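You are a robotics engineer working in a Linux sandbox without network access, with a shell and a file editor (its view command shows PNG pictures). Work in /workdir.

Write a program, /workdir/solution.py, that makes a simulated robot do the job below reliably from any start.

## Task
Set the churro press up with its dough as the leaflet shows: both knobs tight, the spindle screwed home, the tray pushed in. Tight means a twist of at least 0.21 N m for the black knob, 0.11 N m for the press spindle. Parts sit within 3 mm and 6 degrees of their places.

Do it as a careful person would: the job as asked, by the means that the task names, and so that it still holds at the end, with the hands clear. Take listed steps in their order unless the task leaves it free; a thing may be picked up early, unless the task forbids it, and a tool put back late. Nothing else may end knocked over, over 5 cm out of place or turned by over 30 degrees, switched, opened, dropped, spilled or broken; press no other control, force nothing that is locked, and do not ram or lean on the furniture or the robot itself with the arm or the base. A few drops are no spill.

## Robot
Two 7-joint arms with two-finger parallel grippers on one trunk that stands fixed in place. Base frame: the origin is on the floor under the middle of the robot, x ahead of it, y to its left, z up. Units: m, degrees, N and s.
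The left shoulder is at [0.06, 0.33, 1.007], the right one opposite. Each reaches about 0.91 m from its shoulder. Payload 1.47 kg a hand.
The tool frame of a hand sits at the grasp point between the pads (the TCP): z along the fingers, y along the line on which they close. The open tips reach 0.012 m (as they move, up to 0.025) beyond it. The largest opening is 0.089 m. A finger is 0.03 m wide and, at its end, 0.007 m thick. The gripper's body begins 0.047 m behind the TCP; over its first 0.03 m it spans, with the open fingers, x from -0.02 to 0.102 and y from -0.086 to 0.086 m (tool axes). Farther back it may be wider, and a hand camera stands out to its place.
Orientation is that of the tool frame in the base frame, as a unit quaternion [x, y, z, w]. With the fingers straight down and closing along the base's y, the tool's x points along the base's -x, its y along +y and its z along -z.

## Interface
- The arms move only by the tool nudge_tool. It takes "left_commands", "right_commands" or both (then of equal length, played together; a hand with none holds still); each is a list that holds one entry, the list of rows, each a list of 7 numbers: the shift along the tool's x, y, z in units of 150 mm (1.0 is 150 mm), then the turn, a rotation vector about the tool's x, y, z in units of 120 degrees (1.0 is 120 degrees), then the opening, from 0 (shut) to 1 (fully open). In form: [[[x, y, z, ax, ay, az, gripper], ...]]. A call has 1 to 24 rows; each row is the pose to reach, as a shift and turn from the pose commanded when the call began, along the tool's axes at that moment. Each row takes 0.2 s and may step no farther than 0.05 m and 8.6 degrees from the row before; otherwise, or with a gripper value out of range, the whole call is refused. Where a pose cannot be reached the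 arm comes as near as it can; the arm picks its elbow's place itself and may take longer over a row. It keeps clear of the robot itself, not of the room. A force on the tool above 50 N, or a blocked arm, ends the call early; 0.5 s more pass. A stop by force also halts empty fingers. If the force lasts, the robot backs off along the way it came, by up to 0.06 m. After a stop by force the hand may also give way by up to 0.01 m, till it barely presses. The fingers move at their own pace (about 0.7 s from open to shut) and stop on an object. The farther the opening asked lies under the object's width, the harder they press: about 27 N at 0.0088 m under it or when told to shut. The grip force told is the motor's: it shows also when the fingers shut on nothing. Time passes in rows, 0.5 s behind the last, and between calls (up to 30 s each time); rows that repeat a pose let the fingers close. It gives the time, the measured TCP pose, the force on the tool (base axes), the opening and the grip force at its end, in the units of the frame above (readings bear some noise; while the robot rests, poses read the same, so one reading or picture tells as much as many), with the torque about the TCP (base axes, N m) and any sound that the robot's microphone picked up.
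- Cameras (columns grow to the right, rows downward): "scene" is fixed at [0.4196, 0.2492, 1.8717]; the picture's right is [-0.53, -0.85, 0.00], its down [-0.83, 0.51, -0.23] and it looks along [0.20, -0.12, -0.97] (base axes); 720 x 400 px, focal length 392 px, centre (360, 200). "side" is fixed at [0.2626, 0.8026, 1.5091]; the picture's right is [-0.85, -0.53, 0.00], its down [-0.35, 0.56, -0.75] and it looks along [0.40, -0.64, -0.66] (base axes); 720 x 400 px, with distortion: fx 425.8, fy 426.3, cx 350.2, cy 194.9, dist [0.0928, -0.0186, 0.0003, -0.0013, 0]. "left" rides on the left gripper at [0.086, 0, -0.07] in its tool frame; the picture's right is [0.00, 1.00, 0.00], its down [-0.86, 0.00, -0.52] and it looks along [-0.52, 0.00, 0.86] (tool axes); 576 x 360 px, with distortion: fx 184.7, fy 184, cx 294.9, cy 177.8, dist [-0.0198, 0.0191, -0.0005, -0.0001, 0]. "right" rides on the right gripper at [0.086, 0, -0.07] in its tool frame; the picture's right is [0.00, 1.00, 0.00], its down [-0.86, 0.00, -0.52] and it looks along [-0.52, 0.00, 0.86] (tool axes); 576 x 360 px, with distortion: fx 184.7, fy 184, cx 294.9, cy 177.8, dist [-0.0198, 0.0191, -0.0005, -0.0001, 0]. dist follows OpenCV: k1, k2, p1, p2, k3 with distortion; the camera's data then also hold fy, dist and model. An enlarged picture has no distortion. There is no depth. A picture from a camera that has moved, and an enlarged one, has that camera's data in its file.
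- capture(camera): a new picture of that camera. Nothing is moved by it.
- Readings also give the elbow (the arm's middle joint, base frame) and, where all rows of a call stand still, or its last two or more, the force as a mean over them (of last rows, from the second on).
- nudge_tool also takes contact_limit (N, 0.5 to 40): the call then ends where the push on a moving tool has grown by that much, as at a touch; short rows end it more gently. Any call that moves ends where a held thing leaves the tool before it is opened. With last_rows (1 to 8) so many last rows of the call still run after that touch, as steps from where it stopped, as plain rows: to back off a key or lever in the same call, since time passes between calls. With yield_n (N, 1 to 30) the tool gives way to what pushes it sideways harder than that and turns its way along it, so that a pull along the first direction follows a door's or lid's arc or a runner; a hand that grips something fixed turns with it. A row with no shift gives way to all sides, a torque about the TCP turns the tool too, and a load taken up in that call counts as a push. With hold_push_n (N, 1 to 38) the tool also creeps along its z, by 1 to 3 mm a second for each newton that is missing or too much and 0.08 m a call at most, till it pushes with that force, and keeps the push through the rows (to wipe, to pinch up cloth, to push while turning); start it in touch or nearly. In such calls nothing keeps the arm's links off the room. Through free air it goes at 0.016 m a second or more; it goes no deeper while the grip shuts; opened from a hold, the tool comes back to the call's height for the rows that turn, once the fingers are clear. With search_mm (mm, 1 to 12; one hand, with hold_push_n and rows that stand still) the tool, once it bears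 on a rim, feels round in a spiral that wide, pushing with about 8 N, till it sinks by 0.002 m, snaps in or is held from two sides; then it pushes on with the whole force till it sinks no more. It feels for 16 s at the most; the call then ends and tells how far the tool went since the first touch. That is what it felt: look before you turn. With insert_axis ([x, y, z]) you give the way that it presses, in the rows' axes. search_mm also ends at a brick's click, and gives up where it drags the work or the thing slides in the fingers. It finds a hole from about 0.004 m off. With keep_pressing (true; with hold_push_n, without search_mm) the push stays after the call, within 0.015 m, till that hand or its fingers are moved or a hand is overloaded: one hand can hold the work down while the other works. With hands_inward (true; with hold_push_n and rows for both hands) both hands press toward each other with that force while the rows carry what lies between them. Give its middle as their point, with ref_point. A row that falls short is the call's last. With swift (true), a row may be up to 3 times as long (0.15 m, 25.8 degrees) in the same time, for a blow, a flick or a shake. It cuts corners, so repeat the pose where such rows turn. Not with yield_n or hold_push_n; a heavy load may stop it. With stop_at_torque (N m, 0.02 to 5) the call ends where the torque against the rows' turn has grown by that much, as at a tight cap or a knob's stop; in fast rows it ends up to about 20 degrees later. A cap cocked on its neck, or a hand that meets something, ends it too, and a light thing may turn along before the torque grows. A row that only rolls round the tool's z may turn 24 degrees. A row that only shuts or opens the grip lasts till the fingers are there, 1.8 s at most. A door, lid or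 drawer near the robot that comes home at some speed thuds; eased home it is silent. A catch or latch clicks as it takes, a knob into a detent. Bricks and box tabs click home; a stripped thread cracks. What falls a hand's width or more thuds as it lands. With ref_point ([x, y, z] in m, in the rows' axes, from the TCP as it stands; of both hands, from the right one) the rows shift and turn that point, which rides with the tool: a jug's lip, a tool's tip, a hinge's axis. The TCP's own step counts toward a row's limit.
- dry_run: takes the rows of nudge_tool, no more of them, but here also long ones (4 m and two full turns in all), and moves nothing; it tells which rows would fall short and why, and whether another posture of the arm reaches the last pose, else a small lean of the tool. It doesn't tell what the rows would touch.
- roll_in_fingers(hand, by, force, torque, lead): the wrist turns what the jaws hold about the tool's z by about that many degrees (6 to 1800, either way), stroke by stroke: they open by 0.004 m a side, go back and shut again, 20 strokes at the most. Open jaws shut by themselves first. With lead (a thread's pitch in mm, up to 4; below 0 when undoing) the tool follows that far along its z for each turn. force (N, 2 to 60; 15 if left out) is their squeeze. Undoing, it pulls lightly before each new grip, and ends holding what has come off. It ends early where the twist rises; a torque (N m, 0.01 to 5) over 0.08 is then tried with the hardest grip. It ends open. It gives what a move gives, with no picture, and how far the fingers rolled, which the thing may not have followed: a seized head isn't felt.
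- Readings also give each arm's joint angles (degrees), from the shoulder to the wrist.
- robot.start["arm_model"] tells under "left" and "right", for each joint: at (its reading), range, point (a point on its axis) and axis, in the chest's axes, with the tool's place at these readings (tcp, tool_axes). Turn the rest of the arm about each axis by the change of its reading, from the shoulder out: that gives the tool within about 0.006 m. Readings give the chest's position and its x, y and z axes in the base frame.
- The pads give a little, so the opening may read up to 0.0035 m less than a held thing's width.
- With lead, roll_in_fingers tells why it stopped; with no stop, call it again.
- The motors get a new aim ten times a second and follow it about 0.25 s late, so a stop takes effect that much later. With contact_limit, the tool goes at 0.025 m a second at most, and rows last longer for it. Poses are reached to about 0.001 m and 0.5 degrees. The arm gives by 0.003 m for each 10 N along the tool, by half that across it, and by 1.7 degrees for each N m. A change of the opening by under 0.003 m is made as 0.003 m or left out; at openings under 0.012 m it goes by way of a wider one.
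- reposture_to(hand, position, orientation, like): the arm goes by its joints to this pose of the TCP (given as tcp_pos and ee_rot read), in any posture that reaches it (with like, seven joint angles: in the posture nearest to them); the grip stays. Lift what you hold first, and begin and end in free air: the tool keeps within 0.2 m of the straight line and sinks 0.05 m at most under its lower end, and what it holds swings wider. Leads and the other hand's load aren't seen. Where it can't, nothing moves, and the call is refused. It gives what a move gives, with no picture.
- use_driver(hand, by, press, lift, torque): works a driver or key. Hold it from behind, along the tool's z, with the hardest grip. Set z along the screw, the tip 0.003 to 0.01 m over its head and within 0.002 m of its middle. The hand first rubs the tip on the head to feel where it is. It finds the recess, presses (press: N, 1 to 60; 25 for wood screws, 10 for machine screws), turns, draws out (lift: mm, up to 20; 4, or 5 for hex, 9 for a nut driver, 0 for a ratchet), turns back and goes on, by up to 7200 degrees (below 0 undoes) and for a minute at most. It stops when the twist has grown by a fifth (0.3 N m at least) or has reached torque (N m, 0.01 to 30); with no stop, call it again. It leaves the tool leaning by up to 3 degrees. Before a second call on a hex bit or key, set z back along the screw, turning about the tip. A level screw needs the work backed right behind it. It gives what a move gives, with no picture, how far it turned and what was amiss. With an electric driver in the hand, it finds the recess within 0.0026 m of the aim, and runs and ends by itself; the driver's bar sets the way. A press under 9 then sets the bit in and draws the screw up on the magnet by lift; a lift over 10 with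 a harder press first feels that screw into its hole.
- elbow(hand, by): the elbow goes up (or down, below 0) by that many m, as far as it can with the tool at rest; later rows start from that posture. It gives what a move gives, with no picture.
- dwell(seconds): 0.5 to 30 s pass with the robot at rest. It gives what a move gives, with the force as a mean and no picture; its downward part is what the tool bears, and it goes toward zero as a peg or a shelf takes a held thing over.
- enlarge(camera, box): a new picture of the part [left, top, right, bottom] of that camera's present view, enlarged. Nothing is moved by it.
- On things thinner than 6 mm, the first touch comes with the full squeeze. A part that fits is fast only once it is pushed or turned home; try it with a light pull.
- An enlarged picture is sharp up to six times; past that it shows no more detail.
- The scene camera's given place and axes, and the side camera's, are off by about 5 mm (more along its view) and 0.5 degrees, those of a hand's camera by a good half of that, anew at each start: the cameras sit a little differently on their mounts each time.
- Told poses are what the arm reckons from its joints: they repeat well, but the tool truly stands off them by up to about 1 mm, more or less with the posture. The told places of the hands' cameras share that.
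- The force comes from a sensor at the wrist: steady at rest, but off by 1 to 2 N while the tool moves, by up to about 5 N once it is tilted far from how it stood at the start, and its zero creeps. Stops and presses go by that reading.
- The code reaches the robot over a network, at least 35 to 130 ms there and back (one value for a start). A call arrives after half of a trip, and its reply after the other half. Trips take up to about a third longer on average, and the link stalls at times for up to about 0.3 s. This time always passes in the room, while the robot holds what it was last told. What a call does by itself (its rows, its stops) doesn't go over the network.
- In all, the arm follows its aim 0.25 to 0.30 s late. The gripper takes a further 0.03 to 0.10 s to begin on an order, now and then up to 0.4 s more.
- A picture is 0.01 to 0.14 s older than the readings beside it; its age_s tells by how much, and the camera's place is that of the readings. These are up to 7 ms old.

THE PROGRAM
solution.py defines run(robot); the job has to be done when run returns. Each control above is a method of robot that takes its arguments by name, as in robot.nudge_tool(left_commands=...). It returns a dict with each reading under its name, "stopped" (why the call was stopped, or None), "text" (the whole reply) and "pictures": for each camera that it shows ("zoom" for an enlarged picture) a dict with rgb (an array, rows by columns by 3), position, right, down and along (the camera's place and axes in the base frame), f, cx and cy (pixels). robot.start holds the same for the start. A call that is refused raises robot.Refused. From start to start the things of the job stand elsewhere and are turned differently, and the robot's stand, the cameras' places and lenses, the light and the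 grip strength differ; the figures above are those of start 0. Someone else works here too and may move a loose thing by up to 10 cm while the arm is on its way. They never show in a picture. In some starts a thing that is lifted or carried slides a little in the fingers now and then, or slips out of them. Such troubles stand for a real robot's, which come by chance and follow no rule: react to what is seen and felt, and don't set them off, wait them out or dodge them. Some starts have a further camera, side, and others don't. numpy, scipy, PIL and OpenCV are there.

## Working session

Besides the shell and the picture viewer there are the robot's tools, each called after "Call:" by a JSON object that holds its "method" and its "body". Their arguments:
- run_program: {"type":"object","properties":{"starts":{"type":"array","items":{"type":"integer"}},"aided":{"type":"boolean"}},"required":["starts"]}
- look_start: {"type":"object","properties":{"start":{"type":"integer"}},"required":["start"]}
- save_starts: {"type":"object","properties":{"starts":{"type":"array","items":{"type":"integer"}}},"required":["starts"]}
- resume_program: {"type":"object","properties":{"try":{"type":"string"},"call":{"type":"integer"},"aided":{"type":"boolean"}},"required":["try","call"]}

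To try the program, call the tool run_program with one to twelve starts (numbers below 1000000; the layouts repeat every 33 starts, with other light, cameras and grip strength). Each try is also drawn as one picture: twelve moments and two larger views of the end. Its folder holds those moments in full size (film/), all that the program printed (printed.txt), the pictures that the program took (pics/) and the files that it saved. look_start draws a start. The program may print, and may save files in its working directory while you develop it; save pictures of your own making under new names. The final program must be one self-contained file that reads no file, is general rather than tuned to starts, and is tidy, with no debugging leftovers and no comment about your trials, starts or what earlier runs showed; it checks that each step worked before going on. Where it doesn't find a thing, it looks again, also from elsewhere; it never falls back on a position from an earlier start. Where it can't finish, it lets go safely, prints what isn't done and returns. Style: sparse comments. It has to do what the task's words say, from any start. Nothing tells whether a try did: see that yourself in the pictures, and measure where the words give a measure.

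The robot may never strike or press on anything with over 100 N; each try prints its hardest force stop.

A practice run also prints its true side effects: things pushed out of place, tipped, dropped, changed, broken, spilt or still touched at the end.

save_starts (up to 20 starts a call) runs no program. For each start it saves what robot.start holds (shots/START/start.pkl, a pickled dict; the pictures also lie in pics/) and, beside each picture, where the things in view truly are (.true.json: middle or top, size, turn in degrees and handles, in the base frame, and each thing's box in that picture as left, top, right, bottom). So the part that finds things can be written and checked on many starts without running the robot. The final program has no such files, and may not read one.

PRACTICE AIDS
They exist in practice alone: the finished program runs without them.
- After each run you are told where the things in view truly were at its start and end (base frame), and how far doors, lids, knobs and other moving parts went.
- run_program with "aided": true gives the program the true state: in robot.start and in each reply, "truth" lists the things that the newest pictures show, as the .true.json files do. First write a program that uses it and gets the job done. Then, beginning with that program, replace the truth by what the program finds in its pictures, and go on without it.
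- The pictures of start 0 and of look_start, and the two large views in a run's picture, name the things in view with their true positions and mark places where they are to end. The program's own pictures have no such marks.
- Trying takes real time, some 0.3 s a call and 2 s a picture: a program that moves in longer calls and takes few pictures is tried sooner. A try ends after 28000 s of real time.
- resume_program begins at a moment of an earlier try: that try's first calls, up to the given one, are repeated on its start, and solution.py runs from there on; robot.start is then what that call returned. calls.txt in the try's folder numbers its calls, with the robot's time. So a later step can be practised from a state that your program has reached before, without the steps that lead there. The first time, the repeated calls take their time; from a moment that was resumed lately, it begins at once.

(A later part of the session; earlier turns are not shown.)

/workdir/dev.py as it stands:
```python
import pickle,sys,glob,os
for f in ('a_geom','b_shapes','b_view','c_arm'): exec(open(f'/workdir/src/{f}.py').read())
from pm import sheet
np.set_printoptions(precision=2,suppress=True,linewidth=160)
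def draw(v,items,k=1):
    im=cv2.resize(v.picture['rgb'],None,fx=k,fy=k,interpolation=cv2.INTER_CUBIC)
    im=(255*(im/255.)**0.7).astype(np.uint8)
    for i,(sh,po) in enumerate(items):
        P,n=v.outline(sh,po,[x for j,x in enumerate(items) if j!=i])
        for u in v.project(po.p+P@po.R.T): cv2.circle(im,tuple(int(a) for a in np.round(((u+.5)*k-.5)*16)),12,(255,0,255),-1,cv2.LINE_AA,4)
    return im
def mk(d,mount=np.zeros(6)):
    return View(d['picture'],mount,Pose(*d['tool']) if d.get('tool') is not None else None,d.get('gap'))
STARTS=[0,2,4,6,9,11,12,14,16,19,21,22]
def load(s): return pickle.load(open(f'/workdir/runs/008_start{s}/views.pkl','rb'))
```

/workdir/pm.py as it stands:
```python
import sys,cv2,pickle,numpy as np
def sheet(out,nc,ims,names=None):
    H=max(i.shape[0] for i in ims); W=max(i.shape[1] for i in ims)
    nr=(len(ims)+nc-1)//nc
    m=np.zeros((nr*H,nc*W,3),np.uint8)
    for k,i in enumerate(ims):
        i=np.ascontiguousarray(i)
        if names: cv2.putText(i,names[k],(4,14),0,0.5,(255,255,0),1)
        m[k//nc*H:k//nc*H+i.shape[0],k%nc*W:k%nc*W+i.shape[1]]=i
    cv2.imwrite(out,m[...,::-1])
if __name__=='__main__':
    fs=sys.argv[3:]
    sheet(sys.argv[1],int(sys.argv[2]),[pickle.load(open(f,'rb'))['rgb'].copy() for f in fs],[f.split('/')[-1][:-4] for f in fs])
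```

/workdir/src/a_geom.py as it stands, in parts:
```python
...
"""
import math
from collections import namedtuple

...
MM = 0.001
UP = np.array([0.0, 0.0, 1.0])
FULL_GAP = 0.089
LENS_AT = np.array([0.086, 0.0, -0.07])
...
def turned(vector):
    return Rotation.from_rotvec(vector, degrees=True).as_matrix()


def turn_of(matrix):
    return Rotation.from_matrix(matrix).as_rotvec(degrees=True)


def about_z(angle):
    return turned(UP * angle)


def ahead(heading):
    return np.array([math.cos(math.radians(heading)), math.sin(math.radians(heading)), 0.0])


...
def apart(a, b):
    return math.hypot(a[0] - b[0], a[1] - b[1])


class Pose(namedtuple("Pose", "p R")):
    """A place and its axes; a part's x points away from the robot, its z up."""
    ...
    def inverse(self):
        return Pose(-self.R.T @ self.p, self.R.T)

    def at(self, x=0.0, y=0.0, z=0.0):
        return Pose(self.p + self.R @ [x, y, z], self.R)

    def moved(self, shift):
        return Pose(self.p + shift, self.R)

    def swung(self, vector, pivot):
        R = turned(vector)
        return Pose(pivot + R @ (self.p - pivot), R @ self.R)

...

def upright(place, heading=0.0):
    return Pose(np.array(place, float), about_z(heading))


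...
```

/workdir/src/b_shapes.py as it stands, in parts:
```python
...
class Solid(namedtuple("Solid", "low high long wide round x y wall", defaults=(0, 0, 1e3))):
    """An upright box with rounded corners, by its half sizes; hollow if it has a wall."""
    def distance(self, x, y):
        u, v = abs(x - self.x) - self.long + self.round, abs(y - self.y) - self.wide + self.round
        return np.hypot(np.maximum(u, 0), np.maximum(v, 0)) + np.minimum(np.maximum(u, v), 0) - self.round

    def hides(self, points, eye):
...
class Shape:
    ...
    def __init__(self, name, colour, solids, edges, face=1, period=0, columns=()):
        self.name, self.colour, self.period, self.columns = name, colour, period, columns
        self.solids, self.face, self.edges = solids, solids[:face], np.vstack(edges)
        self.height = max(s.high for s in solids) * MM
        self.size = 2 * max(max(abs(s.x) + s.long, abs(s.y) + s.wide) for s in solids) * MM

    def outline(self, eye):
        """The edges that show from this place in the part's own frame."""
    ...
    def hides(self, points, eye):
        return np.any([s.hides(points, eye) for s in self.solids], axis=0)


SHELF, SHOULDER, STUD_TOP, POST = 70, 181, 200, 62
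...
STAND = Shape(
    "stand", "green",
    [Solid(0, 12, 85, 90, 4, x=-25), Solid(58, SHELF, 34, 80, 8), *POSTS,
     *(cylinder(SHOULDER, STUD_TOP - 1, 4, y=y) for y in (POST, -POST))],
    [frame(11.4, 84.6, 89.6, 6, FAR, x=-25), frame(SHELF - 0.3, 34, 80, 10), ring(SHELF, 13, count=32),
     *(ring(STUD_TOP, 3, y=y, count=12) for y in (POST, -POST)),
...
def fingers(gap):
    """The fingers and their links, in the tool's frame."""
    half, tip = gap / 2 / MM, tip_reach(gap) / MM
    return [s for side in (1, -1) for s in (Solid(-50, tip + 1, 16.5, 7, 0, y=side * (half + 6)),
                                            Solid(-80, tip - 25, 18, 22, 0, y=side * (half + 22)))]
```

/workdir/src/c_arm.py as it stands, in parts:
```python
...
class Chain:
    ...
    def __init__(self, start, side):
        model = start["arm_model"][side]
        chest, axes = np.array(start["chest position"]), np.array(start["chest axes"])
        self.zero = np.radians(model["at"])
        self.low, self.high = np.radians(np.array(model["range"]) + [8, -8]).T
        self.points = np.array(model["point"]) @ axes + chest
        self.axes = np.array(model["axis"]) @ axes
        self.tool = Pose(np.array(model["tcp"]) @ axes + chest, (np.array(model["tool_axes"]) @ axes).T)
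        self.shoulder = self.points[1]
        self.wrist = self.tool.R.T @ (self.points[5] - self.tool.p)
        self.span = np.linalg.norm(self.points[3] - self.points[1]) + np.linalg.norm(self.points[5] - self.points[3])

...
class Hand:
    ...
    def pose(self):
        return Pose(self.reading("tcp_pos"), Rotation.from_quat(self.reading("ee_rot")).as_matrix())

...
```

View /tmp/m.png

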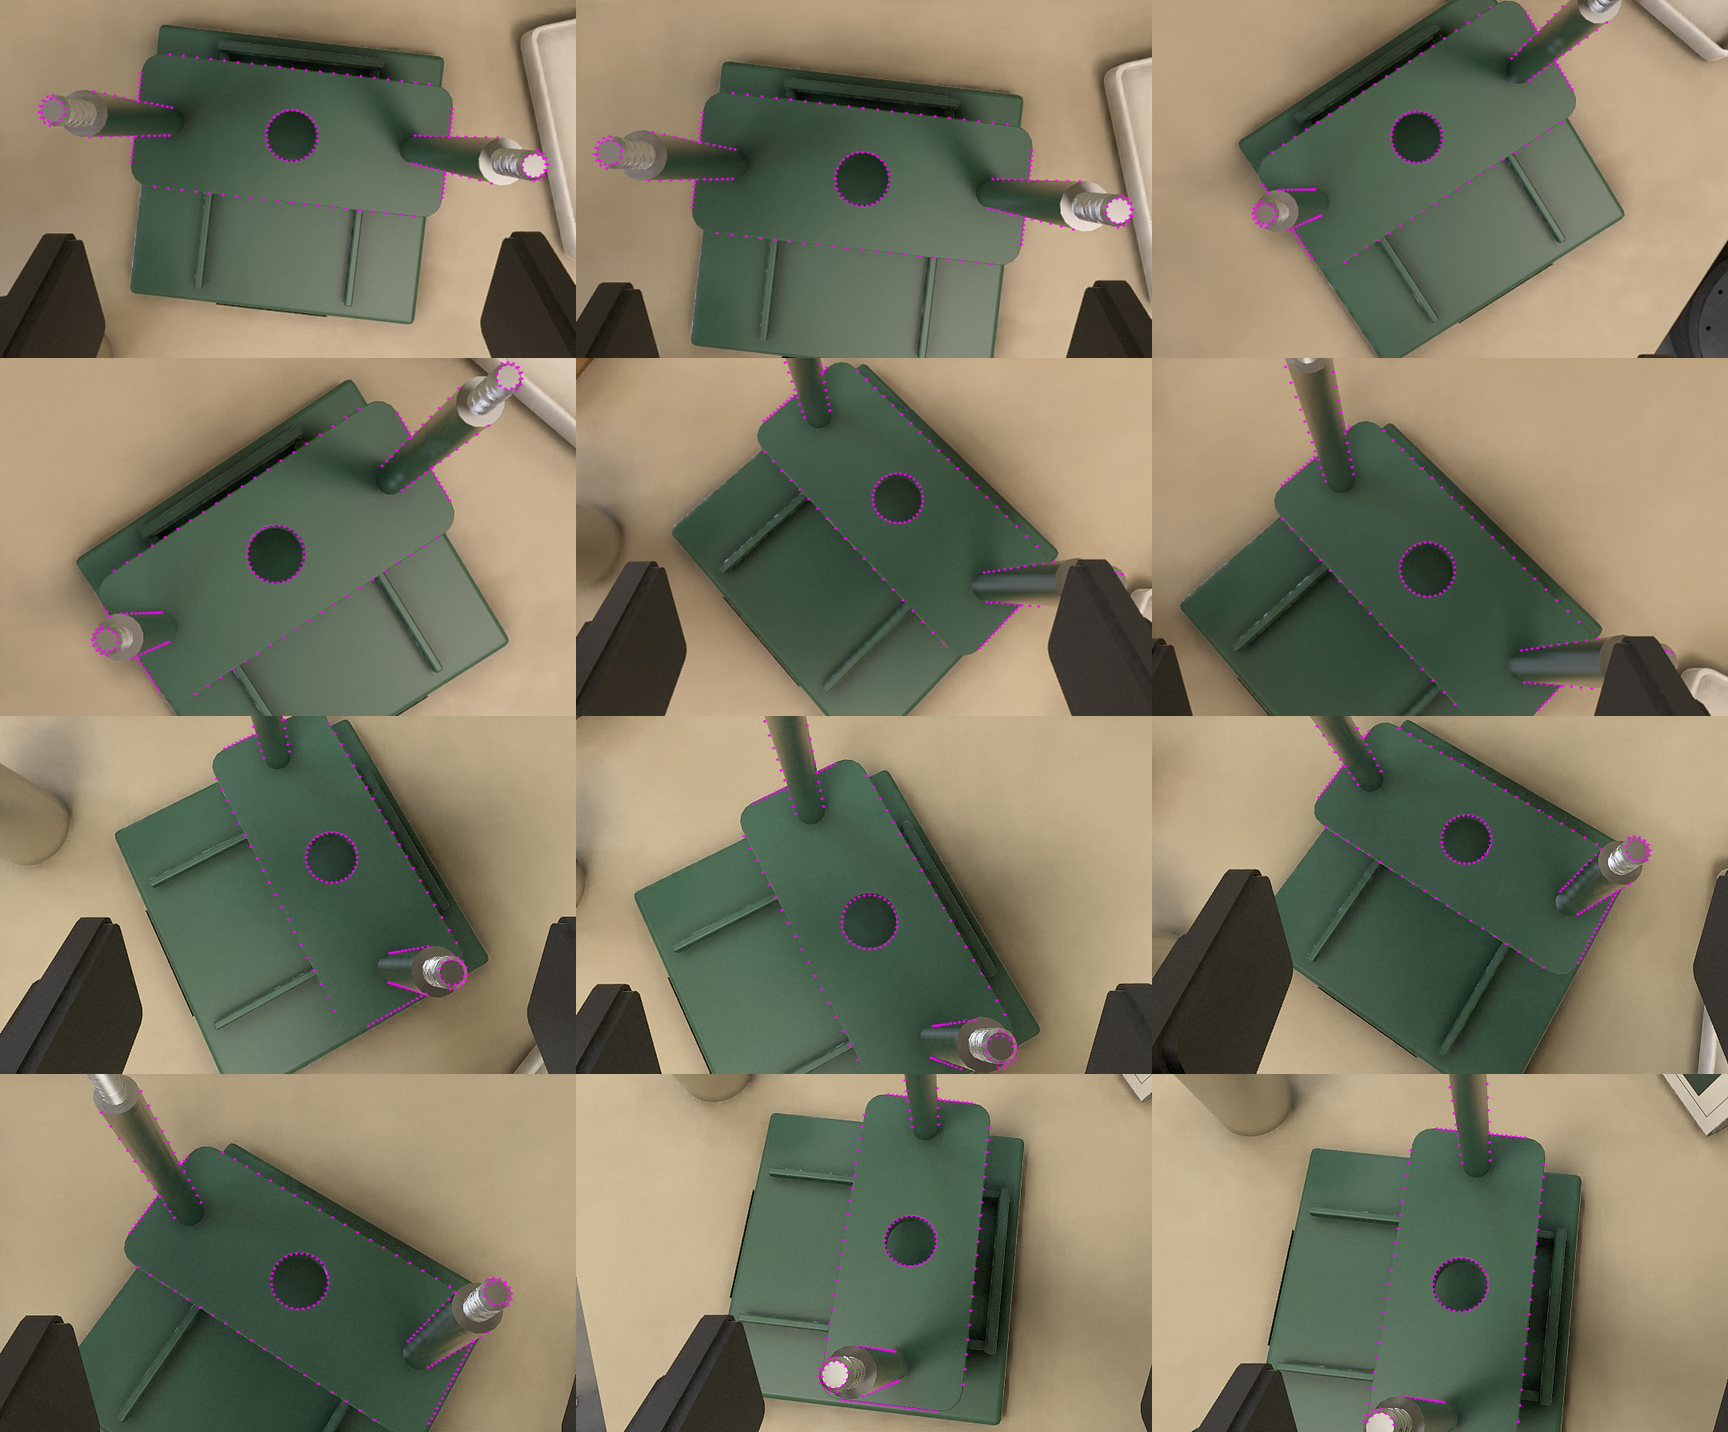

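```bash
cd /workdir && python3 - <<'E'
s=open('src/b_shapes.py').read()
s=s.replace("Solid(0, 12, 85, 90, 4, x=-25)","Solid(0, 11.4, 84.6, 89.6, 4, x=-25)").replace("Solid(58, SHELF, 34, 80, 8)","Solid(58, SHELF - 0.3, 34, 80, 8)")
open('src/b_shapes.py','w').write(s)
E
cat > src/b_view.py <<'E'
# ---------------------------------------------------------------- seeing

Fit = namedtuple("Fit", "pose match")
STANDING = (20, 20, 1, 0, 0, 20)
FREE = (20, 20, 20, 3, 3, 20)


class View:
    """A picture; of a hand's camera also the tool's pose and opening, and the error of its mount."""

    def __init__(self, picture, mount=ORIGIN, tool=None, gap=None):
        self.picture, self.tool, self.gap = picture, tool, gap
        self.eye = Pose(np.array(picture["position"], float),
                        np.array([picture["right"], picture["down"], picture["along"]], float).T) @ mount
        self.f, self.centre = picture["f"], np.array([picture["cx"], picture["cy"]]) - 0.5
        self.tone = cv2.GaussianBlur(np.sqrt(picture["rgb"].astype(np.float32) + 4), (0, 0), 0.9)
        self.grain = float(np.median(np.linalg.norm(self.tone[:, 1:] - self.tone[:, :-1], axis=2)))

    def project(self, points):
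        local = (points - self.eye.p) @ self.eye.R
        return local[..., :2] / np.maximum(local[..., 2:], 0.01) * self.f + self.centre

    def scale(self, points):
        """Pixels to the mm."""
        return float(np.median(self.f * MM / np.maximum((points - self.eye.p) @ self.eye.R[:, 2], 0.01)))

    @staticmethod
    def sample(image, pixels):
        flat = pixels.reshape(len(pixels), -1, 2).astype(np.float32)
        values = cv2.remap(image, flat, None, cv2.INTER_LINEAR, borderMode=cv2.BORDER_CONSTANT)
        return values.reshape(pixels.shape[:-1] + image.shape[2:])

    def holds(self, pixels, margin=3.0):
        return np.all((pixels > margin) & (pixels < np.array(self.tone.shape[1::-1]) - 1 - margin), axis=-1)

    def outline(self, shape, pose, others=()):
        """Points of the part's edges that are in plain sight (part's frame), and their normals in the picture."""
        edges = shape.outline(pose.local(self.eye.p) / MM)
        points = pose.world(edges[:, :3] * MM)
        pixels = self.project(points)
        seen = self.holds(pixels)
        screens = [(other.solids, place) for other, place in others]
        for solids, place in screens + ([(fingers(self.gap), self.tool)] if self.tool else []):
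            for solid in solids:
                seen &= ~solid.hides(place.local(points) / MM, place.local(self.eye.p) / MM)
        along = self.project(points + edges[:, 3:6] @ pose.R.T * 0.1 * MM) - pixels
        normals = along[:, ::-1] * [1, -1] / (np.linalg.norm(along, axis=1)[:, None] + 1e-9)
        return edges[seen, :3] * MM, normals[seen]

    def edges_near(self, pixels, normals, reach):
        """For each pixel the offset of the clearest edge along its normal, and whether there is one."""
        steps = np.arange(-math.ceil(reach) - 1, math.ceil(reach) + 1.1, 0.5)
        track = pixels[:, None] + normals[:, None] * steps[:, None]
        sideways = (normals[:, ::-1] * [1, -1])[:, None]
        profile = sum(self.sample(self.tone, track + sideways * k) for k in (-1.5, 0, 1.5)) / 3
        slope, steps = np.linalg.norm(profile[:, 2:] - profile[:, :-2], axis=2), steps[2:-2]
        before, here, after = slope[:, :-2], slope[:, 1:-1], slope[:, 2:]
        peaks = (here >= before) & (here >= after) & (here > 2.5 * self.grain + 0.02)
        pick = np.arange(len(pixels)), np.argmax(peaks * np.sqrt(here) * np.exp(-0.5 * (steps / reach) ** 2), axis=1)
        bend = np.minimum(before[pick] - 2 * here[pick] + after[pick], -1e-9)
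        offsets = steps[pick[1]] + np.clip(0.25 * (before[pick] - after[pick]) / bend, -0.25, 0.25)
        return offsets, peaks[pick] & self.holds(pixels, reach + 2)

    def sweep(self, shape, pose, reach, turn=0.0, rise=0.0, others=()):
        """Tries level shifts, turns and heights round the pose; gives the one whose edges match best."""
        step = reach / 12
        blur = max(0.6, 0.5 * step / MM * self.scale(pose.at(z=shape.height).p))
        tone = cv2.GaussianBlur(self.tone, (0, 0), blur)
        gx, gy = (cv2.Sobel(tone, cv2.CV_32F, *d, scale=math.hypot(blur, 1) / 8) for d in ((1, 0), (0, 1)))
        xx, yy, xy = (gx * gx).sum(2), (gy * gy).sum(2), (gx * gy).sum(2)
        weight = 1 / (xx + yy + (3 * self.grain + 0.06) ** 2)
        field = np.dstack([(xx - yy) * weight, 2 * xy * weight])
        grid = np.mgrid[-12:13, -12:13, 0:1].reshape(3, -1).T * step
        turn = min(turn, shape.period / 2)
        angles = np.linspace(-turn, turn, 1 + 2 * math.ceil(turn / shape.turn_step))
        heights = np.linspace(-rise, rise, 1 + 2 * math.ceil(rise / 0.003))
        best = -1.0, pose
        for angle, height in itertools.product(angles, heights):
            trial = pose.swung(UP * angle, pose.p).moved(UP * height)
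            points, n = self.outline(shape, trial, others)
            if len(points) >= 12:
                match = self.sample(field, self.project(trial.world(points) + grid[:, None]))
                match = match[..., 0] * (n[:, 0] ** 2 - n[:, 1] ** 2) + match[..., 1] * 2 * n[:, 0] * n[:, 1]
                scores = (np.maximum(match, 0) ** 2).mean(1)
                if scores.max() > best[0]:
                    best = scores.max(), trial.moved(grid[scores.argmax()])
        return best[1]

    def refine(self, shape, pose, doubt=STANDING, others=(), reaches=(2, 1.4, 1, 0.7, 0.5)):
        """Fits the pose to the edges near it. A doubt is in mm along and degrees about the part's axes."""
        doubt = np.array(doubt, float) * [1, 1, 1, 1, 1, shape.period > 0]
        free, values, match = np.flatnonzero(doubt), np.zeros(6), 0.0
        top = Pose(UP * shape.height, np.eye(3))

        def posed(v):
            return pose @ top @ Pose(v[:3] * MM, turned(v[3:])) @ top.inverse()

        for reach in reaches:
            points, normals = self.outline(shape, posed(values), others)
            if len(points) < 12:
                return Fit(pose, 0.0)
            pixels, scale = self.project(posed(values).world(points)), self.scale(posed(values).world(points))
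            offsets, clear = self.edges_near(pixels, normals, max(1.5, reach * scale))
            noise = max(0.6, 0.2 * scale)
            J = np.column_stack([((self.project(posed(values + 0.01 * np.eye(6)[i]).world(points)) - pixels)
                                  * normals).sum(1) for i in free]) / 0.01 / noise
            change, prior = np.zeros(len(free)), 10 / doubt[free] ** 2
            for softness in max(1.0, 2 * reach) ** np.linspace(1, 0, 8):
                weight = clear / (1 + ((J @ change - offsets / noise) / softness) ** 2) ** 2
                change = np.linalg.solve(J.T * weight @ J + np.diag(prior),
                                         J.T * weight @ offsets / noise - prior * values[free])
            values[free] += change
            match = np.sum(clear & (abs(J @ change - offsets / noise) < 1.5)) / max(len(points), 30)
        return Fit(posed(values), float(match))

    def fit(self, shape, pose, reach=0.008, turn=0.0, rise=0.0, doubt=STANDING, others=()):
        return self.refine(shape, self.sweep(shape, pose, reach, turn, rise, others), doubt, others)


def solve_mount(views, fits, table):
    """How the camera truly sits, and where the stand is, from its fits in several views."""
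    marks = np.array([[0, 0, SHELF], [0, POST, STUD_TOP], [0, -POST, STUD_TOP], [-100, 0, 12]]) * MM
    sights = [(view.eye, view.eye.local(fit.pose.world(marks))) for view, fit in zip(views, fits)]
    first = Pose(np.r_[fits[0].pose.p[:2], table], about_z(fits[0].pose.heading))

    def unpack(v):
        return Pose(v[:3] * MM, turned(v[3:6])), first @ Pose(v[6:9] * MM, about_z(v[9]))

    def misses(v):
        mount, stand = unpack(v)
        errors = [((eye @ mount).world(seen) - stand.world(marks)).ravel() / MM for eye, seen in sights]
        return np.r_[np.concatenate(errors), v[:6] / [4, 4, 6, 0.5, 0.5, 0.5], v[8] / 5]

    result = least_squares(misses, np.zeros(10), loss="soft_l1", f_scale=0.5)
    return (*unpack(result.x), float(np.sqrt(np.mean(result.fun[:-7] ** 2))))


E
python3 - <<'E'
s=open('/workdir/src/a_geom.py').read()
s=s.replace("import math\n","import itertools\nimport math\n")
s=s.replace('''    def at(self, x=0.0''','''    def world(self, points):
        return self.p + points @ self.R.T

    def local(self, points):
        return (points - self.p) @ self.R

    def at(self, x=0.0''')
s=s.replace('''def upright(place''','''ORIGIN = Pose(np.zeros(3), np.eye(3))


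def upright(place''')
open('/workdir/src/a_geom.py','w').write(s)
s=open('/workdir/src/b_shapes.py').read()
s=s.replace("""for s in solids) * MM

    def outline""","""for s in solids) * MM
        self.turn_step = 1.5 if self.size > 0.1 else period / 8 + 0.1

    def outline""")
open('/workdir/src/b_shapes.py','w').write(s)
s=open('/workdir/dev.py').read()
s=s.replace("mount=np.zeros(6)","mount=ORIGIN")
open('/workdir/dev.py','w').write(s)
E
cat > /tmp/s3.py <<'E'
import sys,time; sys.path.insert(0,'/workdir')
from dev import *
ims=[];M={}
for s in STARTS:
    d=load(s); st=d['truth']['press stand'][0]; S=upright([*st['centre'][:2],0.74],st['yaw']+90).at(0.025)
    for h in('left','right'):
        V=[mk(d[f'{h}_c{i}_{t}']) for i in range(4) for t in('all',)]
        t0=time.time()
        F=[v.fit(STAND,S.moved([0.004,-0.003,0]),0.018,3,0.009,FREE) for v in V]
        m,P,e=solve_mount(V,F,0.74); M[s,h]=tuple(m),tuple(P)
        print(s,h,(P.p-S.p)/MM,round(P.heading-S.heading,2),np.array([f.match for f in F]),m.p/MM,turn_of(m.R),round(e,2),round(time.time()-t0,1))
        if s in(12,): ims+=[draw(v,[(STAND,f.pose)]) for v,f in zip(V,F)]
sheet('/tmp/m.png',3,ims)
pickle.dump(M,open('/tmp/mounts.pkl','wb'))
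E
python3 /tmp/s3.py
```

```text
0 left [-0.01 -0.82  0.06] -0.27 [0.88 0.93 0.86 0.91] [-0.38  0.64  2.94] [-0.05 -0.4   0.07] 0.14 1.3
0 right [-0.96  0.81  0.22] -0.03 [0.84 0.79 0.91 0.95] [ 0.65 -2.27 -5.62] [ 0.06 -0.15  0.06] 0.19 1.4
2 left [ 0.68  0.12 -0.48] -0.01 [0.89 0.95 0.82 0.99] [ 3.23  4.83 -0.15] [-0.1   0.24  0.13] 0.14 1.4
2 right [ 0.11 -1.86  0.77] -0.07 [0.83 0.74 0.5  0.88] [-0.08 -1.09  0.18] [-0.01  0.42  0.31] 0.81 1.5
4 left [ 0.42 -0.15 -0.49] 0.11 [0.87 0.86 0.83 0.98] [-0.88 -0.57 -1.89] [-0.02  0.34  0.26] 0.25 1.3
4 right [-0.3  -1.71  0.47] 0.47 [0.88 0.82 0.95 0.92] [-0.58  1.98 -1.78] [-0.04 -0.24 -0.13] 0.13 1.3
6 left [-0.44 -0.51  0.4 ] -0.17 [0.86 0.88 0.86 0.98] [-1.85  1.7  -1.35] [-0.17  0.17  0.11] 0.14 1.2
6 right [ 0.49  0.38 -0.15] -0.02 [0.89 0.81 0.9  0.92] [-0.63  2.    6.69] [ 0.06 -0.28  0.04] 0.33 1.2
9 left [-2.45 -1.68 -0.57] -0.57 [0.91 0.9  0.8  0.83] [-3.04 -0.23  2.83] [-0.14 -0.19  0.24] 0.99 1.2
9 right [-0.47 -0.01 -0.48] -0.35 [0.82 0.84 0.89 0.98] [-1.72  1.57 -1.97] [0.27 0.04 0.17] 0.15 1.2
11 left [-1.8  -0.55  0.6 ] -0.23 [0.85 0.88 0.89 0.95] [-2.08  2.83 -0.38] [ 0.05 -0.08 -0.  ] 0.14 1.2
11 right [0.39 1.06 3.14] -0.12 [0.86 0.8  0.88 0.87] [ 0.36 -2.27 -3.96] [ 0.02  0.16 -0.12] 0.22 1.1
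12 left [-0.3   1.48  0.29] -0.77 [0.84 0.88 0.79 0.99] [ 0.77  4.8  -9.01] [-0.12 -0.15  0.38] 0.51 0.8
12 right [-1.26  0.07  0.23] -0.28 [0.89 0.78 0.93 0.97] [-2.6  -3.16  0.77] [ 0.08 -0.23 -0.52] 0.19 1.2
14 left [-0.32  0.37 -0.4 ] -0.44 [0.84 0.84 0.82 0.99] [ 0.82  2.23 -1.69] [0.01 0.26 0.15] 0.16 0.8
14 right [-1.22 -2.38 -0.24] -0.36 [0.83 0.76 0.85 0.91] [-2.61  0.02  2.15] [-0.07  0.35 -0.12] 0.24 1.0
16 left [-1.23  0.77  0.29] 0.27 [0.93 0.94 0.82 0.96] [0.64 0.72 0.23] [ 0.03  0.01 -0.05] 0.17 0.9
16 right [ 1.44 -1.15 -0.21] 0.2 [0.84 0.84 0.96 0.98] [0.48 1.2  8.11] [ 0.02 -0.04 -0.03] 0.31 1.3
19 left [-1.87 -0.43 -0.71] -0.11 [0.9  0.88 0.87 1.  ] [ 1.37 -3.48  1.28] [ 0.   -0.04 -0.  ] 0.09 0.9
19 right [ 3.3  -0.12  0.93] -0.46 [0.85 0.79 0.54 0.96] [ 0.37 -1.25 -4.22] [0.14 0.04 0.73] 0.91 1.3
21 left [-0.09 -0.15 -0.08] -0.1 [0.89 0.92 0.85 0.94] [2.03 0.81 1.23] [-0.05 -0.01  0.16] 0.13 1.0
21 right [ 0.81 -1.08 -0.11] -0.04 [0.78 0.78 0.82 0.94] [ 2.21 -0.61  0.75] [-0.34  0.08  0.16] 0.16 1.4
22 left [ 0.61 -0.74  0.37] -0.23 [0.94 0.94 0.86 0.94] [-0.41  2.32 -1.1 ] [ 0.28 -0.26  0.12] 0.13 1.0
22 right [-0.06 -1.31 -0.02] -0.25 [0.85 0.84 0.88 0.98] [-1.59 -0.72  0.87] [ 0.09  0.26 -0.13] 0.15 1.4
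```

View /tmp/m.png

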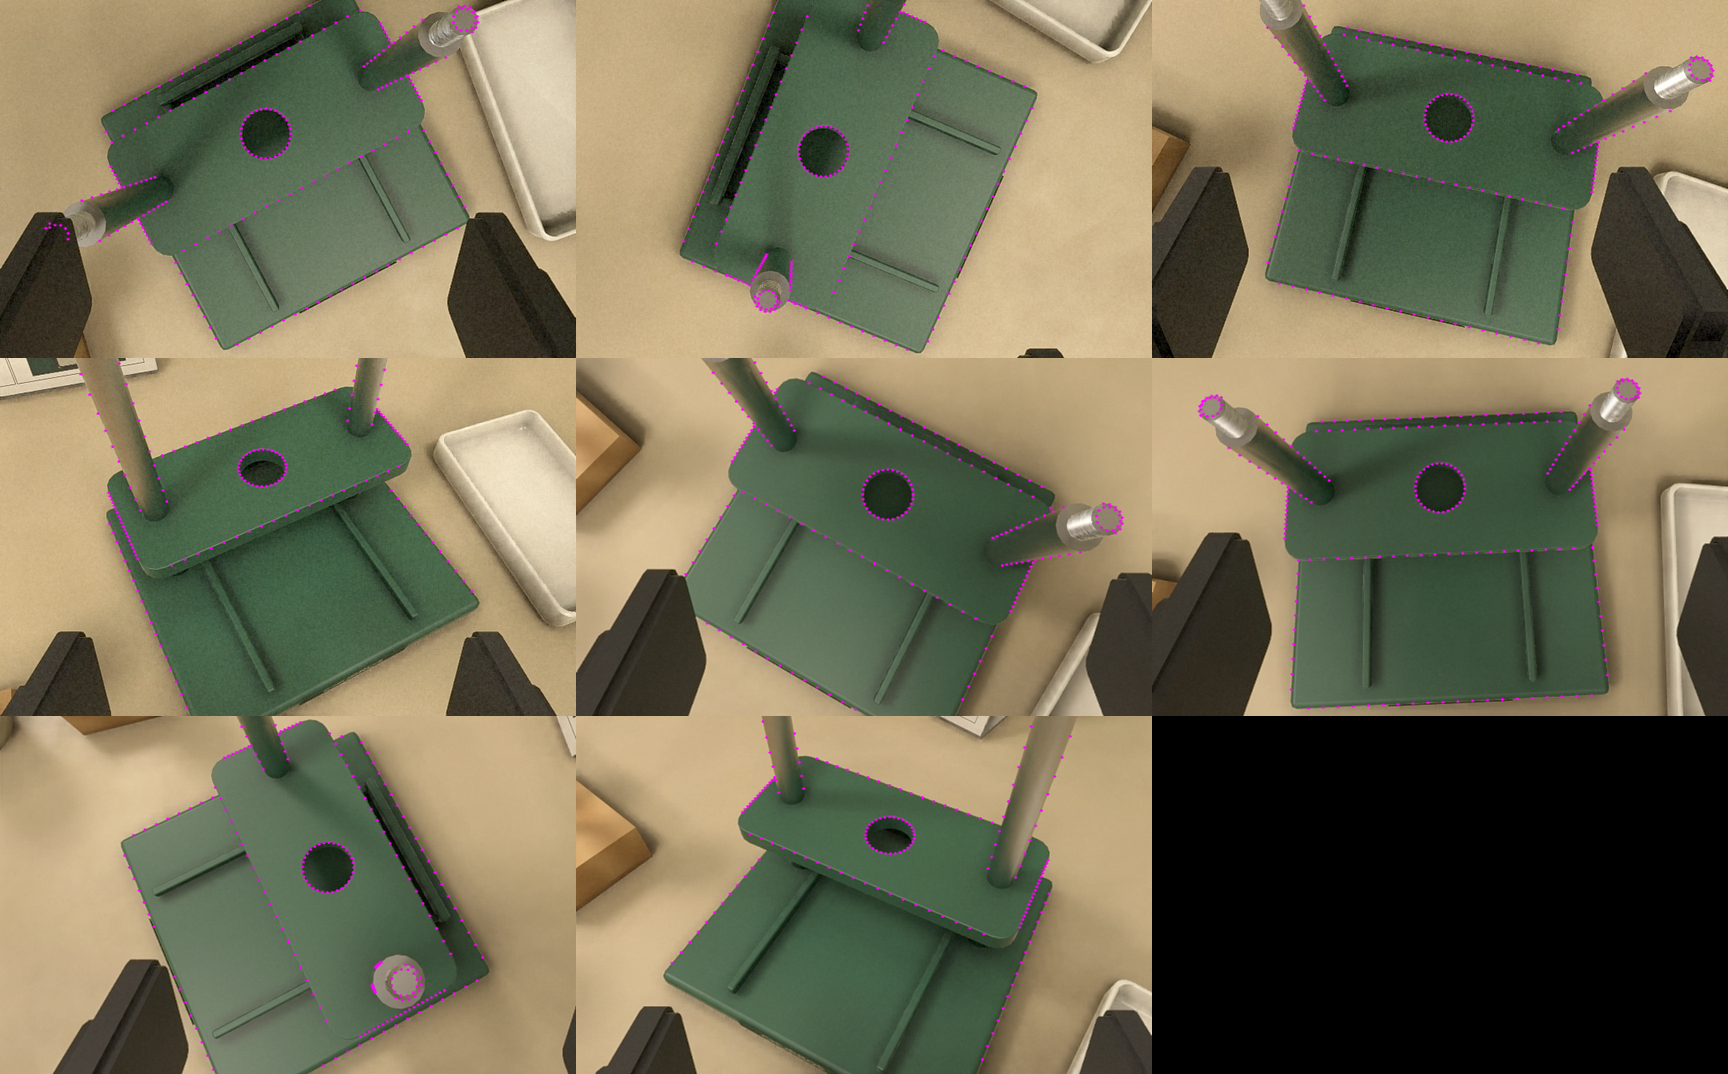

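```bash
cd /workdir && cat > /tmp/s4.py <<'E'
import sys,time; sys.path.insert(0,'/workdir')
from dev import *
M=pickle.load(open('/tmp/mounts.pkl','rb'))
pts={'press stand':[(70,0,.012),(0,0,.07)],'star die':[(15,0,.048),(0,15,.048)],'barrel seal':[(25,0,.004),(0,25,.004)],'press barrel':[(0,0,.1),(12,0,.1)],'chilled dough':[(0,0,.062),(30,0,.004)],'press piston':[(0,0,.03),(14,0,.012)],'press yoke':[(40,0,.01),(11,0,.026)],'catch tray':[(0,0,.002),(20,40,.002)],'black knob':[(0,0,.023)],'press spindle':[(0,0,.108)],'parts block':[(0,20,.03),(85,-25,.03)]}
R={}
for s in STARTS:
    d=load(s)
    for h in('left','right'):
        v=mk(d[h+'_full'],Pose(*M[s,h][0])); L=np.log(cv2.GaussianBlur(v.picture['rgb'].astype(np.float32),(0,0),0.7)+6)
        g=np.mgrid[0.55:0.85:0.01,-0.35:0.55:0.01,0.74:0.741:1].reshape(3,-1).T; px=v.project(g); px=px[v.holds(px)]
        T=v.sample(L,px[None])[0]; t=np.median(T,0)
        def f(c): c=c-t; return np.stack([c[...,0]-c[...,1],c[...,2]-c[...,1],c[...,1]],-1)
        R.setdefault('table',[]).extend(np.percentile(f(T),[30,70],axis=0)); R.setdefault('abs',[]).append([t[0]-t[1],t[2]-t[1],t[1]])
        for n,ps in pts.items():
            for th in d['truth'][n]:
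                if n!='press stand' and (th['centre'][1]>0.15)!=(h=='left'): continue
                for i,(x,y,z) in enumerate(ps):
                    P=upright([*th['centre'][:2],0.74],th['yaw']).at(x*MM,y*MM,z).p; u=v.project(P[None])
                    if v.holds(u)[0]: R.setdefault(f'{n}{i}',[]).append(f(v.sample(L,u[None])[0,0]))
for k,a in R.items(): a=np.array(a); print(f'{k:16}',np.percentile(a,5,axis=0),np.median(a,0),np.percentile(a,95,axis=0))
E
python3 /tmp/s4.py
```

```text
Traceback (most recent call last):
  File "/tmp/s4.py", line 15, in <module>
    for th in d['truth'][n]:
              ~~~~~~~~~~^^^
KeyError: 'parts block'
```

```bash
cd /workdir && sed -i "s/for th in d\['truth'\]\[n\]:/for th in d['truth'].get(n,[]):/" /tmp/s4.py && python3 /tmp/s4.py
```

```text
table            [-0.05 -0.02 -0.27] [-0.02  0.01 -0.03] [-0.    0.05  0.15]
abs              [ 0.14 -0.42  4.63] [ 0.2  -0.37  4.78] [ 0.29 -0.31  4.96]
press stand0     [-0.63 -0.02 -1.  ] [-0.57  0.01 -0.83] [-0.47  0.09 -0.6 ]
press stand1     [-0.66 -0.03 -0.66] [-0.6  -0.   -0.55] [-0.48  0.1  -0.47]
star die0        [ 0.17 -1.13 -0.53] [ 0.2  -1.06 -0.38] [ 0.23 -0.95 -0.27]
star die1        [ 0.17 -1.16 -0.56] [ 0.21 -1.08 -0.4 ] [ 0.23 -0.97 -0.24]
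barrel seal0     [ 0.49 -0.06 -0.85] [ 0.6  -0.02 -0.62] [ 0.66  0.06 -0.46]
barrel seal1     [ 0.42 -0.06 -0.95] [ 0.55 -0.02 -0.58] [ 0.69  0.02 -0.4 ]
press barrel0    [-0.17 -0.11 -2.72] [-0.02 -0.04 -1.35] [ 0.08  0.26 -1.15]
press barrel1    [-0.03 -0.13 -1.24] [ 0.01 -0.06 -1.09] [ 0.08  0.02 -0.97]
press piston0    [-0.17  0.24  0.52] [-0.14  0.26  0.61] [-0.12  0.28  0.64]
press piston1    [-0.15  0.19  0.3 ] [-0.11  0.22  0.4 ] [-0.1   0.24  0.53]
press spindle0   [-0.13  0.17 -1.41] [-0.08  0.2  -1.33] [-0.07  0.24 -1.27]
chilled dough0   [ 0.01 -0.2   0.1 ] [ 0.02 -0.17  0.23] [ 0.03 -0.14  0.28]
chilled dough1   [-0.17 -0.15 -0.39] [ 0.01 -0.13  0.22] [0.03 0.33 0.29]
press yoke0      [-0.65 -0.06 -0.79] [-0.63 -0.02 -0.72] [-0.59 -0.   -0.67]
press yoke1      [ 0.11 -0.85 -0.78] [ 0.16 -0.71 -0.53] [ 0.24 -0.56 -0.42]
catch tray0      [-0.1   0.18  0.37] [-0.09  0.19  0.41] [-0.09  0.21  0.45]
catch tray1      [-0.1   0.17  0.35] [-0.1   0.2   0.38] [-0.08  0.22  0.41]
black knob0      [-0.11  0.16 -1.55] [-0.08  0.23 -1.29] [-0.05  0.28 -0.87]
parts block0     [ 0.18 -0.3  -0.27] [ 0.18 -0.28 -0.2 ] [ 0.2  -0.24 -0.13]
parts block1     [ 0.16 -0.25 -0.05] [ 0.17 -0.23 -0.05] [ 0.17 -0.21 -0.01]
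```

```bash
cd /workdir && python3 - <<'E'
s=open('src/b_view.py').read()
s=s.replace('''

def solve_mount''','''
    @functools.cached_property
    def colours(self):
        """How well each pixel agrees with each paint, judged against the table's colour."""
        r, g, b = np.log(cv2.GaussianBlur(self.picture["rgb"].astype(np.float32), (0, 0), 0.7) + 6).transpose(2, 0, 1)
        bare = (abs(r - g - 0.2) < 0.13) & (abs(b - g + 0.36) < 0.13)
        bare = bare if bare.mean() > 0.02 else g > 0
        warm, blue, light = (c - np.median(c[bare]) for c in (r - g, b - g, g))

        def ramp(value, low, high):
            return np.clip((value - low) / (high - low), 0, 1)

        return {
            "green": ramp(warm, -0.25, -0.4) * ramp(blue, 0.5, 0.3),
            "red": ramp(warm, 0.25, 0.45) * ramp(blue, -0.5, -0.3),
            "brass": ramp(blue, -0.45, -0.7),
            "orange": ramp(warm, 0.08, 0.14) * ramp(blue, -0.1, -0.2),
            "blue": ramp(blue, 0.5, 0.8),
            "white": ramp(blue, 0.08, 0.16) * ramp(light, 0.0, 0.25),
            "black": ramp(light, -0.55, -0.85) * ramp(abs(warm), 0.4, 0.25) * ramp(blue, 0.7, 0.5),
            "cream": ramp(blue, -0.05, -0.12) * ramp(light, -0.15, 0.05) * ramp(warm, 0.13, 0.08),
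        }

    def patches(self, shape, floor, count=3):
        """The likeliest places of a part that stands on this level, by its patch of colour: (score, pose)."""
        cell, top = 2.0, max(s.high for s in shape.face) * MM
        x, y = np.mgrid[BENCH[0]:BENCH[1]:cell * MM, BENCH[2]:BENCH[3]:cell * MM]
        cover = self.sample(self.colours[shape.colour], self.project(np.dstack([x, y, floor + top + 0 * x])))
        half = round(shape.size / MM * 0.75 / cell) + 8
        u, v = np.mgrid[-half:half + 1, -half:half + 1] * cell
        limit = 0 if shape.size < 0.1 else min(50, shape.period / 2) if shape is STAND else 90
        headings, scores = np.arange(-limit, limit + 1, 6.0), []
        for heading in headings:
            c, s, _ = ahead(heading)
            distances = [(f.distance(c * u + s * v, c * v - s * u), f.wall) for f in shape.face]
            outside = np.min([np.maximum(d, -d - wall) for d, wall in distances], axis=0)
            inner, rim = outside < 0, (outside > 4) & (outside < 12)
            scores.append(cv2.filter2D(cover, -1, inner / inner.sum() - rim / rim.sum(), borderType=cv2.BORDER_CONSTANT))
        best, found = np.max(scores, axis=0), []
        for _ in range(count):
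            i = np.unravel_index(best.argmax(), best.shape)
            if best[i] > 0.25:
                found.append((float(best[i]), upright([x[i], y[i], floor], headings[np.argmax([s[i] for s in scores])])))
            best[np.hypot(x - x[i], y - y[i]) < 0.7 * shape.size] = 0
        return found


def solve_mount''')
s=s.replace("v[8] / 5]","v[8] / 1.0]")
open('src/b_view.py','w').write(s)
s=open('src/a_geom.py').read()
s=s.replace("import itertools\n","import functools\nimport itertools\n").replace("FULL_GAP =","TABLE = 0.74\nBENCH = (0.46, 0.96, -0.56, 0.74)\nFULL_GAP =")
open('src/a_geom.py','w').write(s)
E
cat > /tmp/s5.py <<'E'
import sys,time; sys.path.insert(0,'/workdir')
from dev import *
M=pickle.load(open('/tmp/mounts.pkl','rb'))
SH={'press stand':(STAND,0),'star die':(DIE,14),'barrel seal':(SEAL,0),'press barrel':(BARREL,0),'chilled dough':(DOUGH,4),'press piston':(PISTON,0),'press yoke':(YOKE,0),'catch tray':(TRAY,0),'black knob':(KNOB,0),'press spindle':(SPINDLE,4),'parts block':(BLOCK,0)}
kind=sys.argv[1]
for n,(sh,z) in SH.items():
  print(n); 
  for s in STARTS:
    d=load(s)
    for h in('left','right'):
        th=[t for t in d['truth'].get(n,[]) if n=='press stand' or (t['centre'][1]>0.15)==(h=='left')]
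        if not th: continue
        v=mk(d[h+'_'+kind],Pose(*M[s,h][0])); t0=time.time(); o=[]
        for sc,p in v.patches(sh,0.74+z*MM):
            f=v.fit(sh,p,0.014 if sh is STAND else 0.008,6 if sh.size>.1 else 30)
            c=lambda p:min(apart(p.at(-0.025*(sh is STAND)).p,t['centre']) for t in th)/MM
            o.append(f'{sc:.2f}/{f.match:.2f}:{c(p):.0f}>{c(f.pose):.0f}')
        print('  ',s,h[0],' '.join(o),end=';')
  print()
E
python3 /tmp/s5.py survey
```

```text
press stand
   0 l 0.83/0.85:1>2;   0 r 0.81/0.91:2>2;   2 l 0.82/0.97:1>1;   2 r 0.80/0.78:4>2;   4 l 0.81/0.90:6>1;   4 r 0.84/0.87:2>1;   6 l 0.84/0.93:4>1;   6 r 0.82/0.95:0>1;   9 l 0.80/0.90:4>4;   9 r 0.74/0.98:4>1;   11 l 0.76/0.93:5>2;   11 r 0.77/0.75:2>4;   12 l 0.83/0.89:4>3;   12 r 0.80/0.93:1>2;   14 l 0.78/0.95:4>0;   14 r 0.81/0.92:3>2;   16 l 0.81/0.94:4>2;   16 r 0.81/0.92:2>3;   19 l 0.84/0.89:2>3;   19 r 0.81/0.68:8>7;   21 l 0.80/0.94:1>0;   21 r 0.85/0.93:4>1;   22 l 0.80/0.89:1>1;   22 r 0.76/0.98:3>1;
star die
   0 l 0.92/0.82:1>2;   2 l 0.90/0.90:2>2;   4 l 0.93/0.91:1>1;   6 l 0.94/0.82:0>0;   9 l 0.94/0.77:3>2;   11 l 0.95/0.90:2>2;   12 l 0.91/0.84:1>1;   14 l 0.94/0.88:2>1;   16 l 0.88/0.88:1>1;   19 l 0.90/0.87:2>2;   21 l 0.94/0.80:0>1;   22 l 0.88/0.83:1>1;
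barrel seal
   0 l 0.98/0.93:2>1;   2 l 0.99/0.91:1>2;   4 l 0.96/0.95:1>0;   6 l 0.98/0.96:1>1;   9 l 0.98/0.95:3>2;   11 l 0.97/0.93:2>2;   12 l 0.98/0.97:1>1;   14 l 0.99/0.89:0>1;   16 l 0.95/0.73:1>0;   19 l 0.98/0.90:3>2;   21 l 0.96/0.91:0>1;   22 l 0.96/0.89:4>2;
press barrel
   0 l 0.99/0.31:125>125 0.91/0.89:1>1 0.79/0.21:204>209;   2 l 0.97/0.38:199>203 0.96/0.73:2>2 0.75/0.20:253>254;   4 l 0.99/0.31:155>155 0.93/0.74:1>0 0.80/0.17:267>264;   6 l 0.96/0.32:128>127 0.96/0.75:1>1 0.82/0.20:272>273;   9 l 0.99/0.35:227>228 0.87/0.82:1>3 0.76/0.20:152>154;   11 l 0.97/0.33:121>122 0.94/0.74:1>1 0.75/0.17:286>286;   12 l 0.98/0.28:109>109 0.89/0.91:1>1 0.74/0.19:248>252;   14 l 0.97/0.32:225>225 0.92/0.82:1>0 0.80/0.22:158>159;   16 l 0.99/0.40:128>128 0.86/0.65:2>1 0.84/0.24:267>268;   19 l 0.99/0.43:142>141 0.94/0.92:1>1 0.82/0.15:255>263;   21 l 0.97/0.36:163>164 0.94/0.89:0>1 0.79/0.16:241>241;   22 l 0.96/0.35:155>155 0.96/0.84:0>1 0.82/0.24:268>271;
chilled dough
   0 r 0.87/0.69:4>0;   2 r 0.78/0.57:1>2;   4 r 0.88/0.73:1>2;   6 r 0.85/0.76:3>1;   9 r 0.88/0.70:4>1;   11 r 0.90/0.68:4>3;   12 r 0.88/0.71:2>1;   14 r 0.76/0.70:1>2;   16 r 0.81/0.71:1>3;   19 r 0.92/0.72:2>5;   21 r 0.84/0.54:1>2;   22 r 0.90/0.74:4>2;
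press piston
   0 l 0.89/0.81:1>0 0.58/0.43:377>382 0.37/0.43:352>357;   2 l 0.82/0.75:3>2;   4 l 0.87/1.00:0>1 0.53/0.39:287>286 0.45/0.43:253>256;   6 l 0.91/0.94:0>1 0.57/0.36:437>446 0.51/0.28:332>337;   9 l 0.94/1.00:3>3;   11 l 0.89/0.94:2>1 0.57/0.35:317>321 0.40/0.45:286>291;   12 l 0.89/0.86:1>2;   14 l 0.91/1.00:1>1;   16 l 0.92/0.97:1>1 0.67/0.44:364>368 0.67/0.48:324>326;   19 l 0.89/1.00:2>1;   21 l 0.90/1.00:1>0 0.48/0.27:298>303 0.47/0.35:376>375;   22 l 0.81/0.93:0>1;
press yoke
   0 r 0.75/0.88:2>0 0.45/0.28:276>272 0.44/0.28:408>399;   2 r 0.67/0.92:2>3 0.48/0.27:398>404 0.47/0.27:259>252;   4 r 0.75/0.94:1>1 0.55/0.33:370>364 0.47/0.29:280>278;   6 r 0.75/0.98:1>2 0.57/0.39:312>308 0.50/0.22:415>421;   9 r 0.76/0.96:2>1 0.47/0.25:431>428 0.44/0.35:274>278;   11 r 0.73/0.89:4>5 0.50/0.30:384>381 0.43/0.32:315>311;   12 r 0.72/0.95:2>1 0.46/0.24:435>430 0.43/0.33:279>283;   14 r 0.72/0.91:2>2 0.53/0.35:339>342 0.49/0.35:473>477;   16 r 0.77/0.95:4>4 0.49/0.30:187>175 0.47/0.18:319>315;   19 r 0.75/0.91:7>8 0.49/0.26:344>339 0.45/0.45:225>226;   21 r 0.71/0.82:1>1 0.49/0.18:462>452 0.45/0.23:323>316;   22 r 0.76/0.97:2>3 0.48/0.34:496>498 0.44/0.29:351>345;
catch tray
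   0 r 0.68/1.00:7>2;   2 r 0.69/0.91:3>5;   4 r 0.67/1.00:5>4;   6 r 0.65/0.61:21>15;   9 r 0.65/1.00:7>2;   11 r 0.70/0.74:17>11;   12 r 0.64/0.72:16>10;   14 r 0.72/1.00:3>5;   16 r 0.64/1.00:3>4;   19 r 0.69/0.71:20>14;   21 r 0.68/0.96:5>5;   22 r 0.59/0.74:20>15;
black knob
   0 r 0.98/0.57:1>1 0.97/1.00:0>1 0.56/0.00:254>254;   2 r 0.98/0.58:4>3 0.97/1.00:5>3 0.61/0.43:195>201;   4 r 0.98/0.77:3>2 0.97/1.00:1>2 0.59/0.37:195>201;   6 r 0.97/1.00:3>1 0.96/1.00:3>2 0.59/0.66:208>212;   9 r 0.99/0.65:1>1 0.91/0.94:2>1 0.57/0.47:250>256;   11 r 0.98/1.00:4>3 0.94/1.00:5>3 0.55/0.00:223>223;   12 r 0.98/0.92:1>2 0.95/0.79:2>1 0.56/0.00:140>140;   14 r 0.98/0.83:3>1 0.96/1.00:4>2 0.60/0.53:206>212;   16 r 0.96/0.88:3>2 0.95/1.00:5>1 0.57/0.44:95>92;   19 r 0.99/0.54:5>6 0.96/1.00:6>5 0.59/0.33:184>187;   21 r 0.98/0.52:4>1 0.75/1.00:7>1 0.58/0.35:74>71;   22 r 0.98/0.63:4>2 0.96/0.92:4>1 0.65/0.47:251>254;
press spindle
   0 l 0.98/0.68:1>2 0.88/0.68:126>128 0.77/0.40:297>306;   2 l 0.98/0.66:4>3 0.93/0.68:197>196 0.76/0.35:414>417;   4 l 0.98/0.67:4>2 0.90/0.62:154>153 0.81/0.39:408>417;   6 l 0.96/0.79:1>1 0.93/0.66:127>127 0.81/0.44:383>389;   9 l 0.99/0.61:4>4 0.85/0.64:229>233 0.78/0.00:263>265;   11 l 0.97/0.75:3>1 0.92/0.72:121>123 0.75/0.36:387>393;   12 l 0.97/0.81:2>1 0.87/0.70:110>112 0.76/0.32:303>306;   14 l 0.97/0.68:2>1 0.88/0.64:221>224 0.81/0.44:376>380;   16 l 0.99/0.80:3>0 0.83/0.38:381>389 0.82/0.58:126>130;   19 l 0.99/0.70:3>1 0.92/0.76:144>143 0.83/0.00:321>321;   21 l 0.96/0.73:1>1 0.90/0.58:160>160 0.79/0.39:392>401;   22 l 0.96/0.90:0>1 0.93/0.69:151>151 0.82/0.41:360>365;
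parts block
   6 l 0.81/0.94:1>1;   11 l 0.82/0.89:3>1;   12 l 0.80/0.95:1>1;   16 l 0.85/0.89:4>1;   22 l 0.81/0.94:1>1;
```

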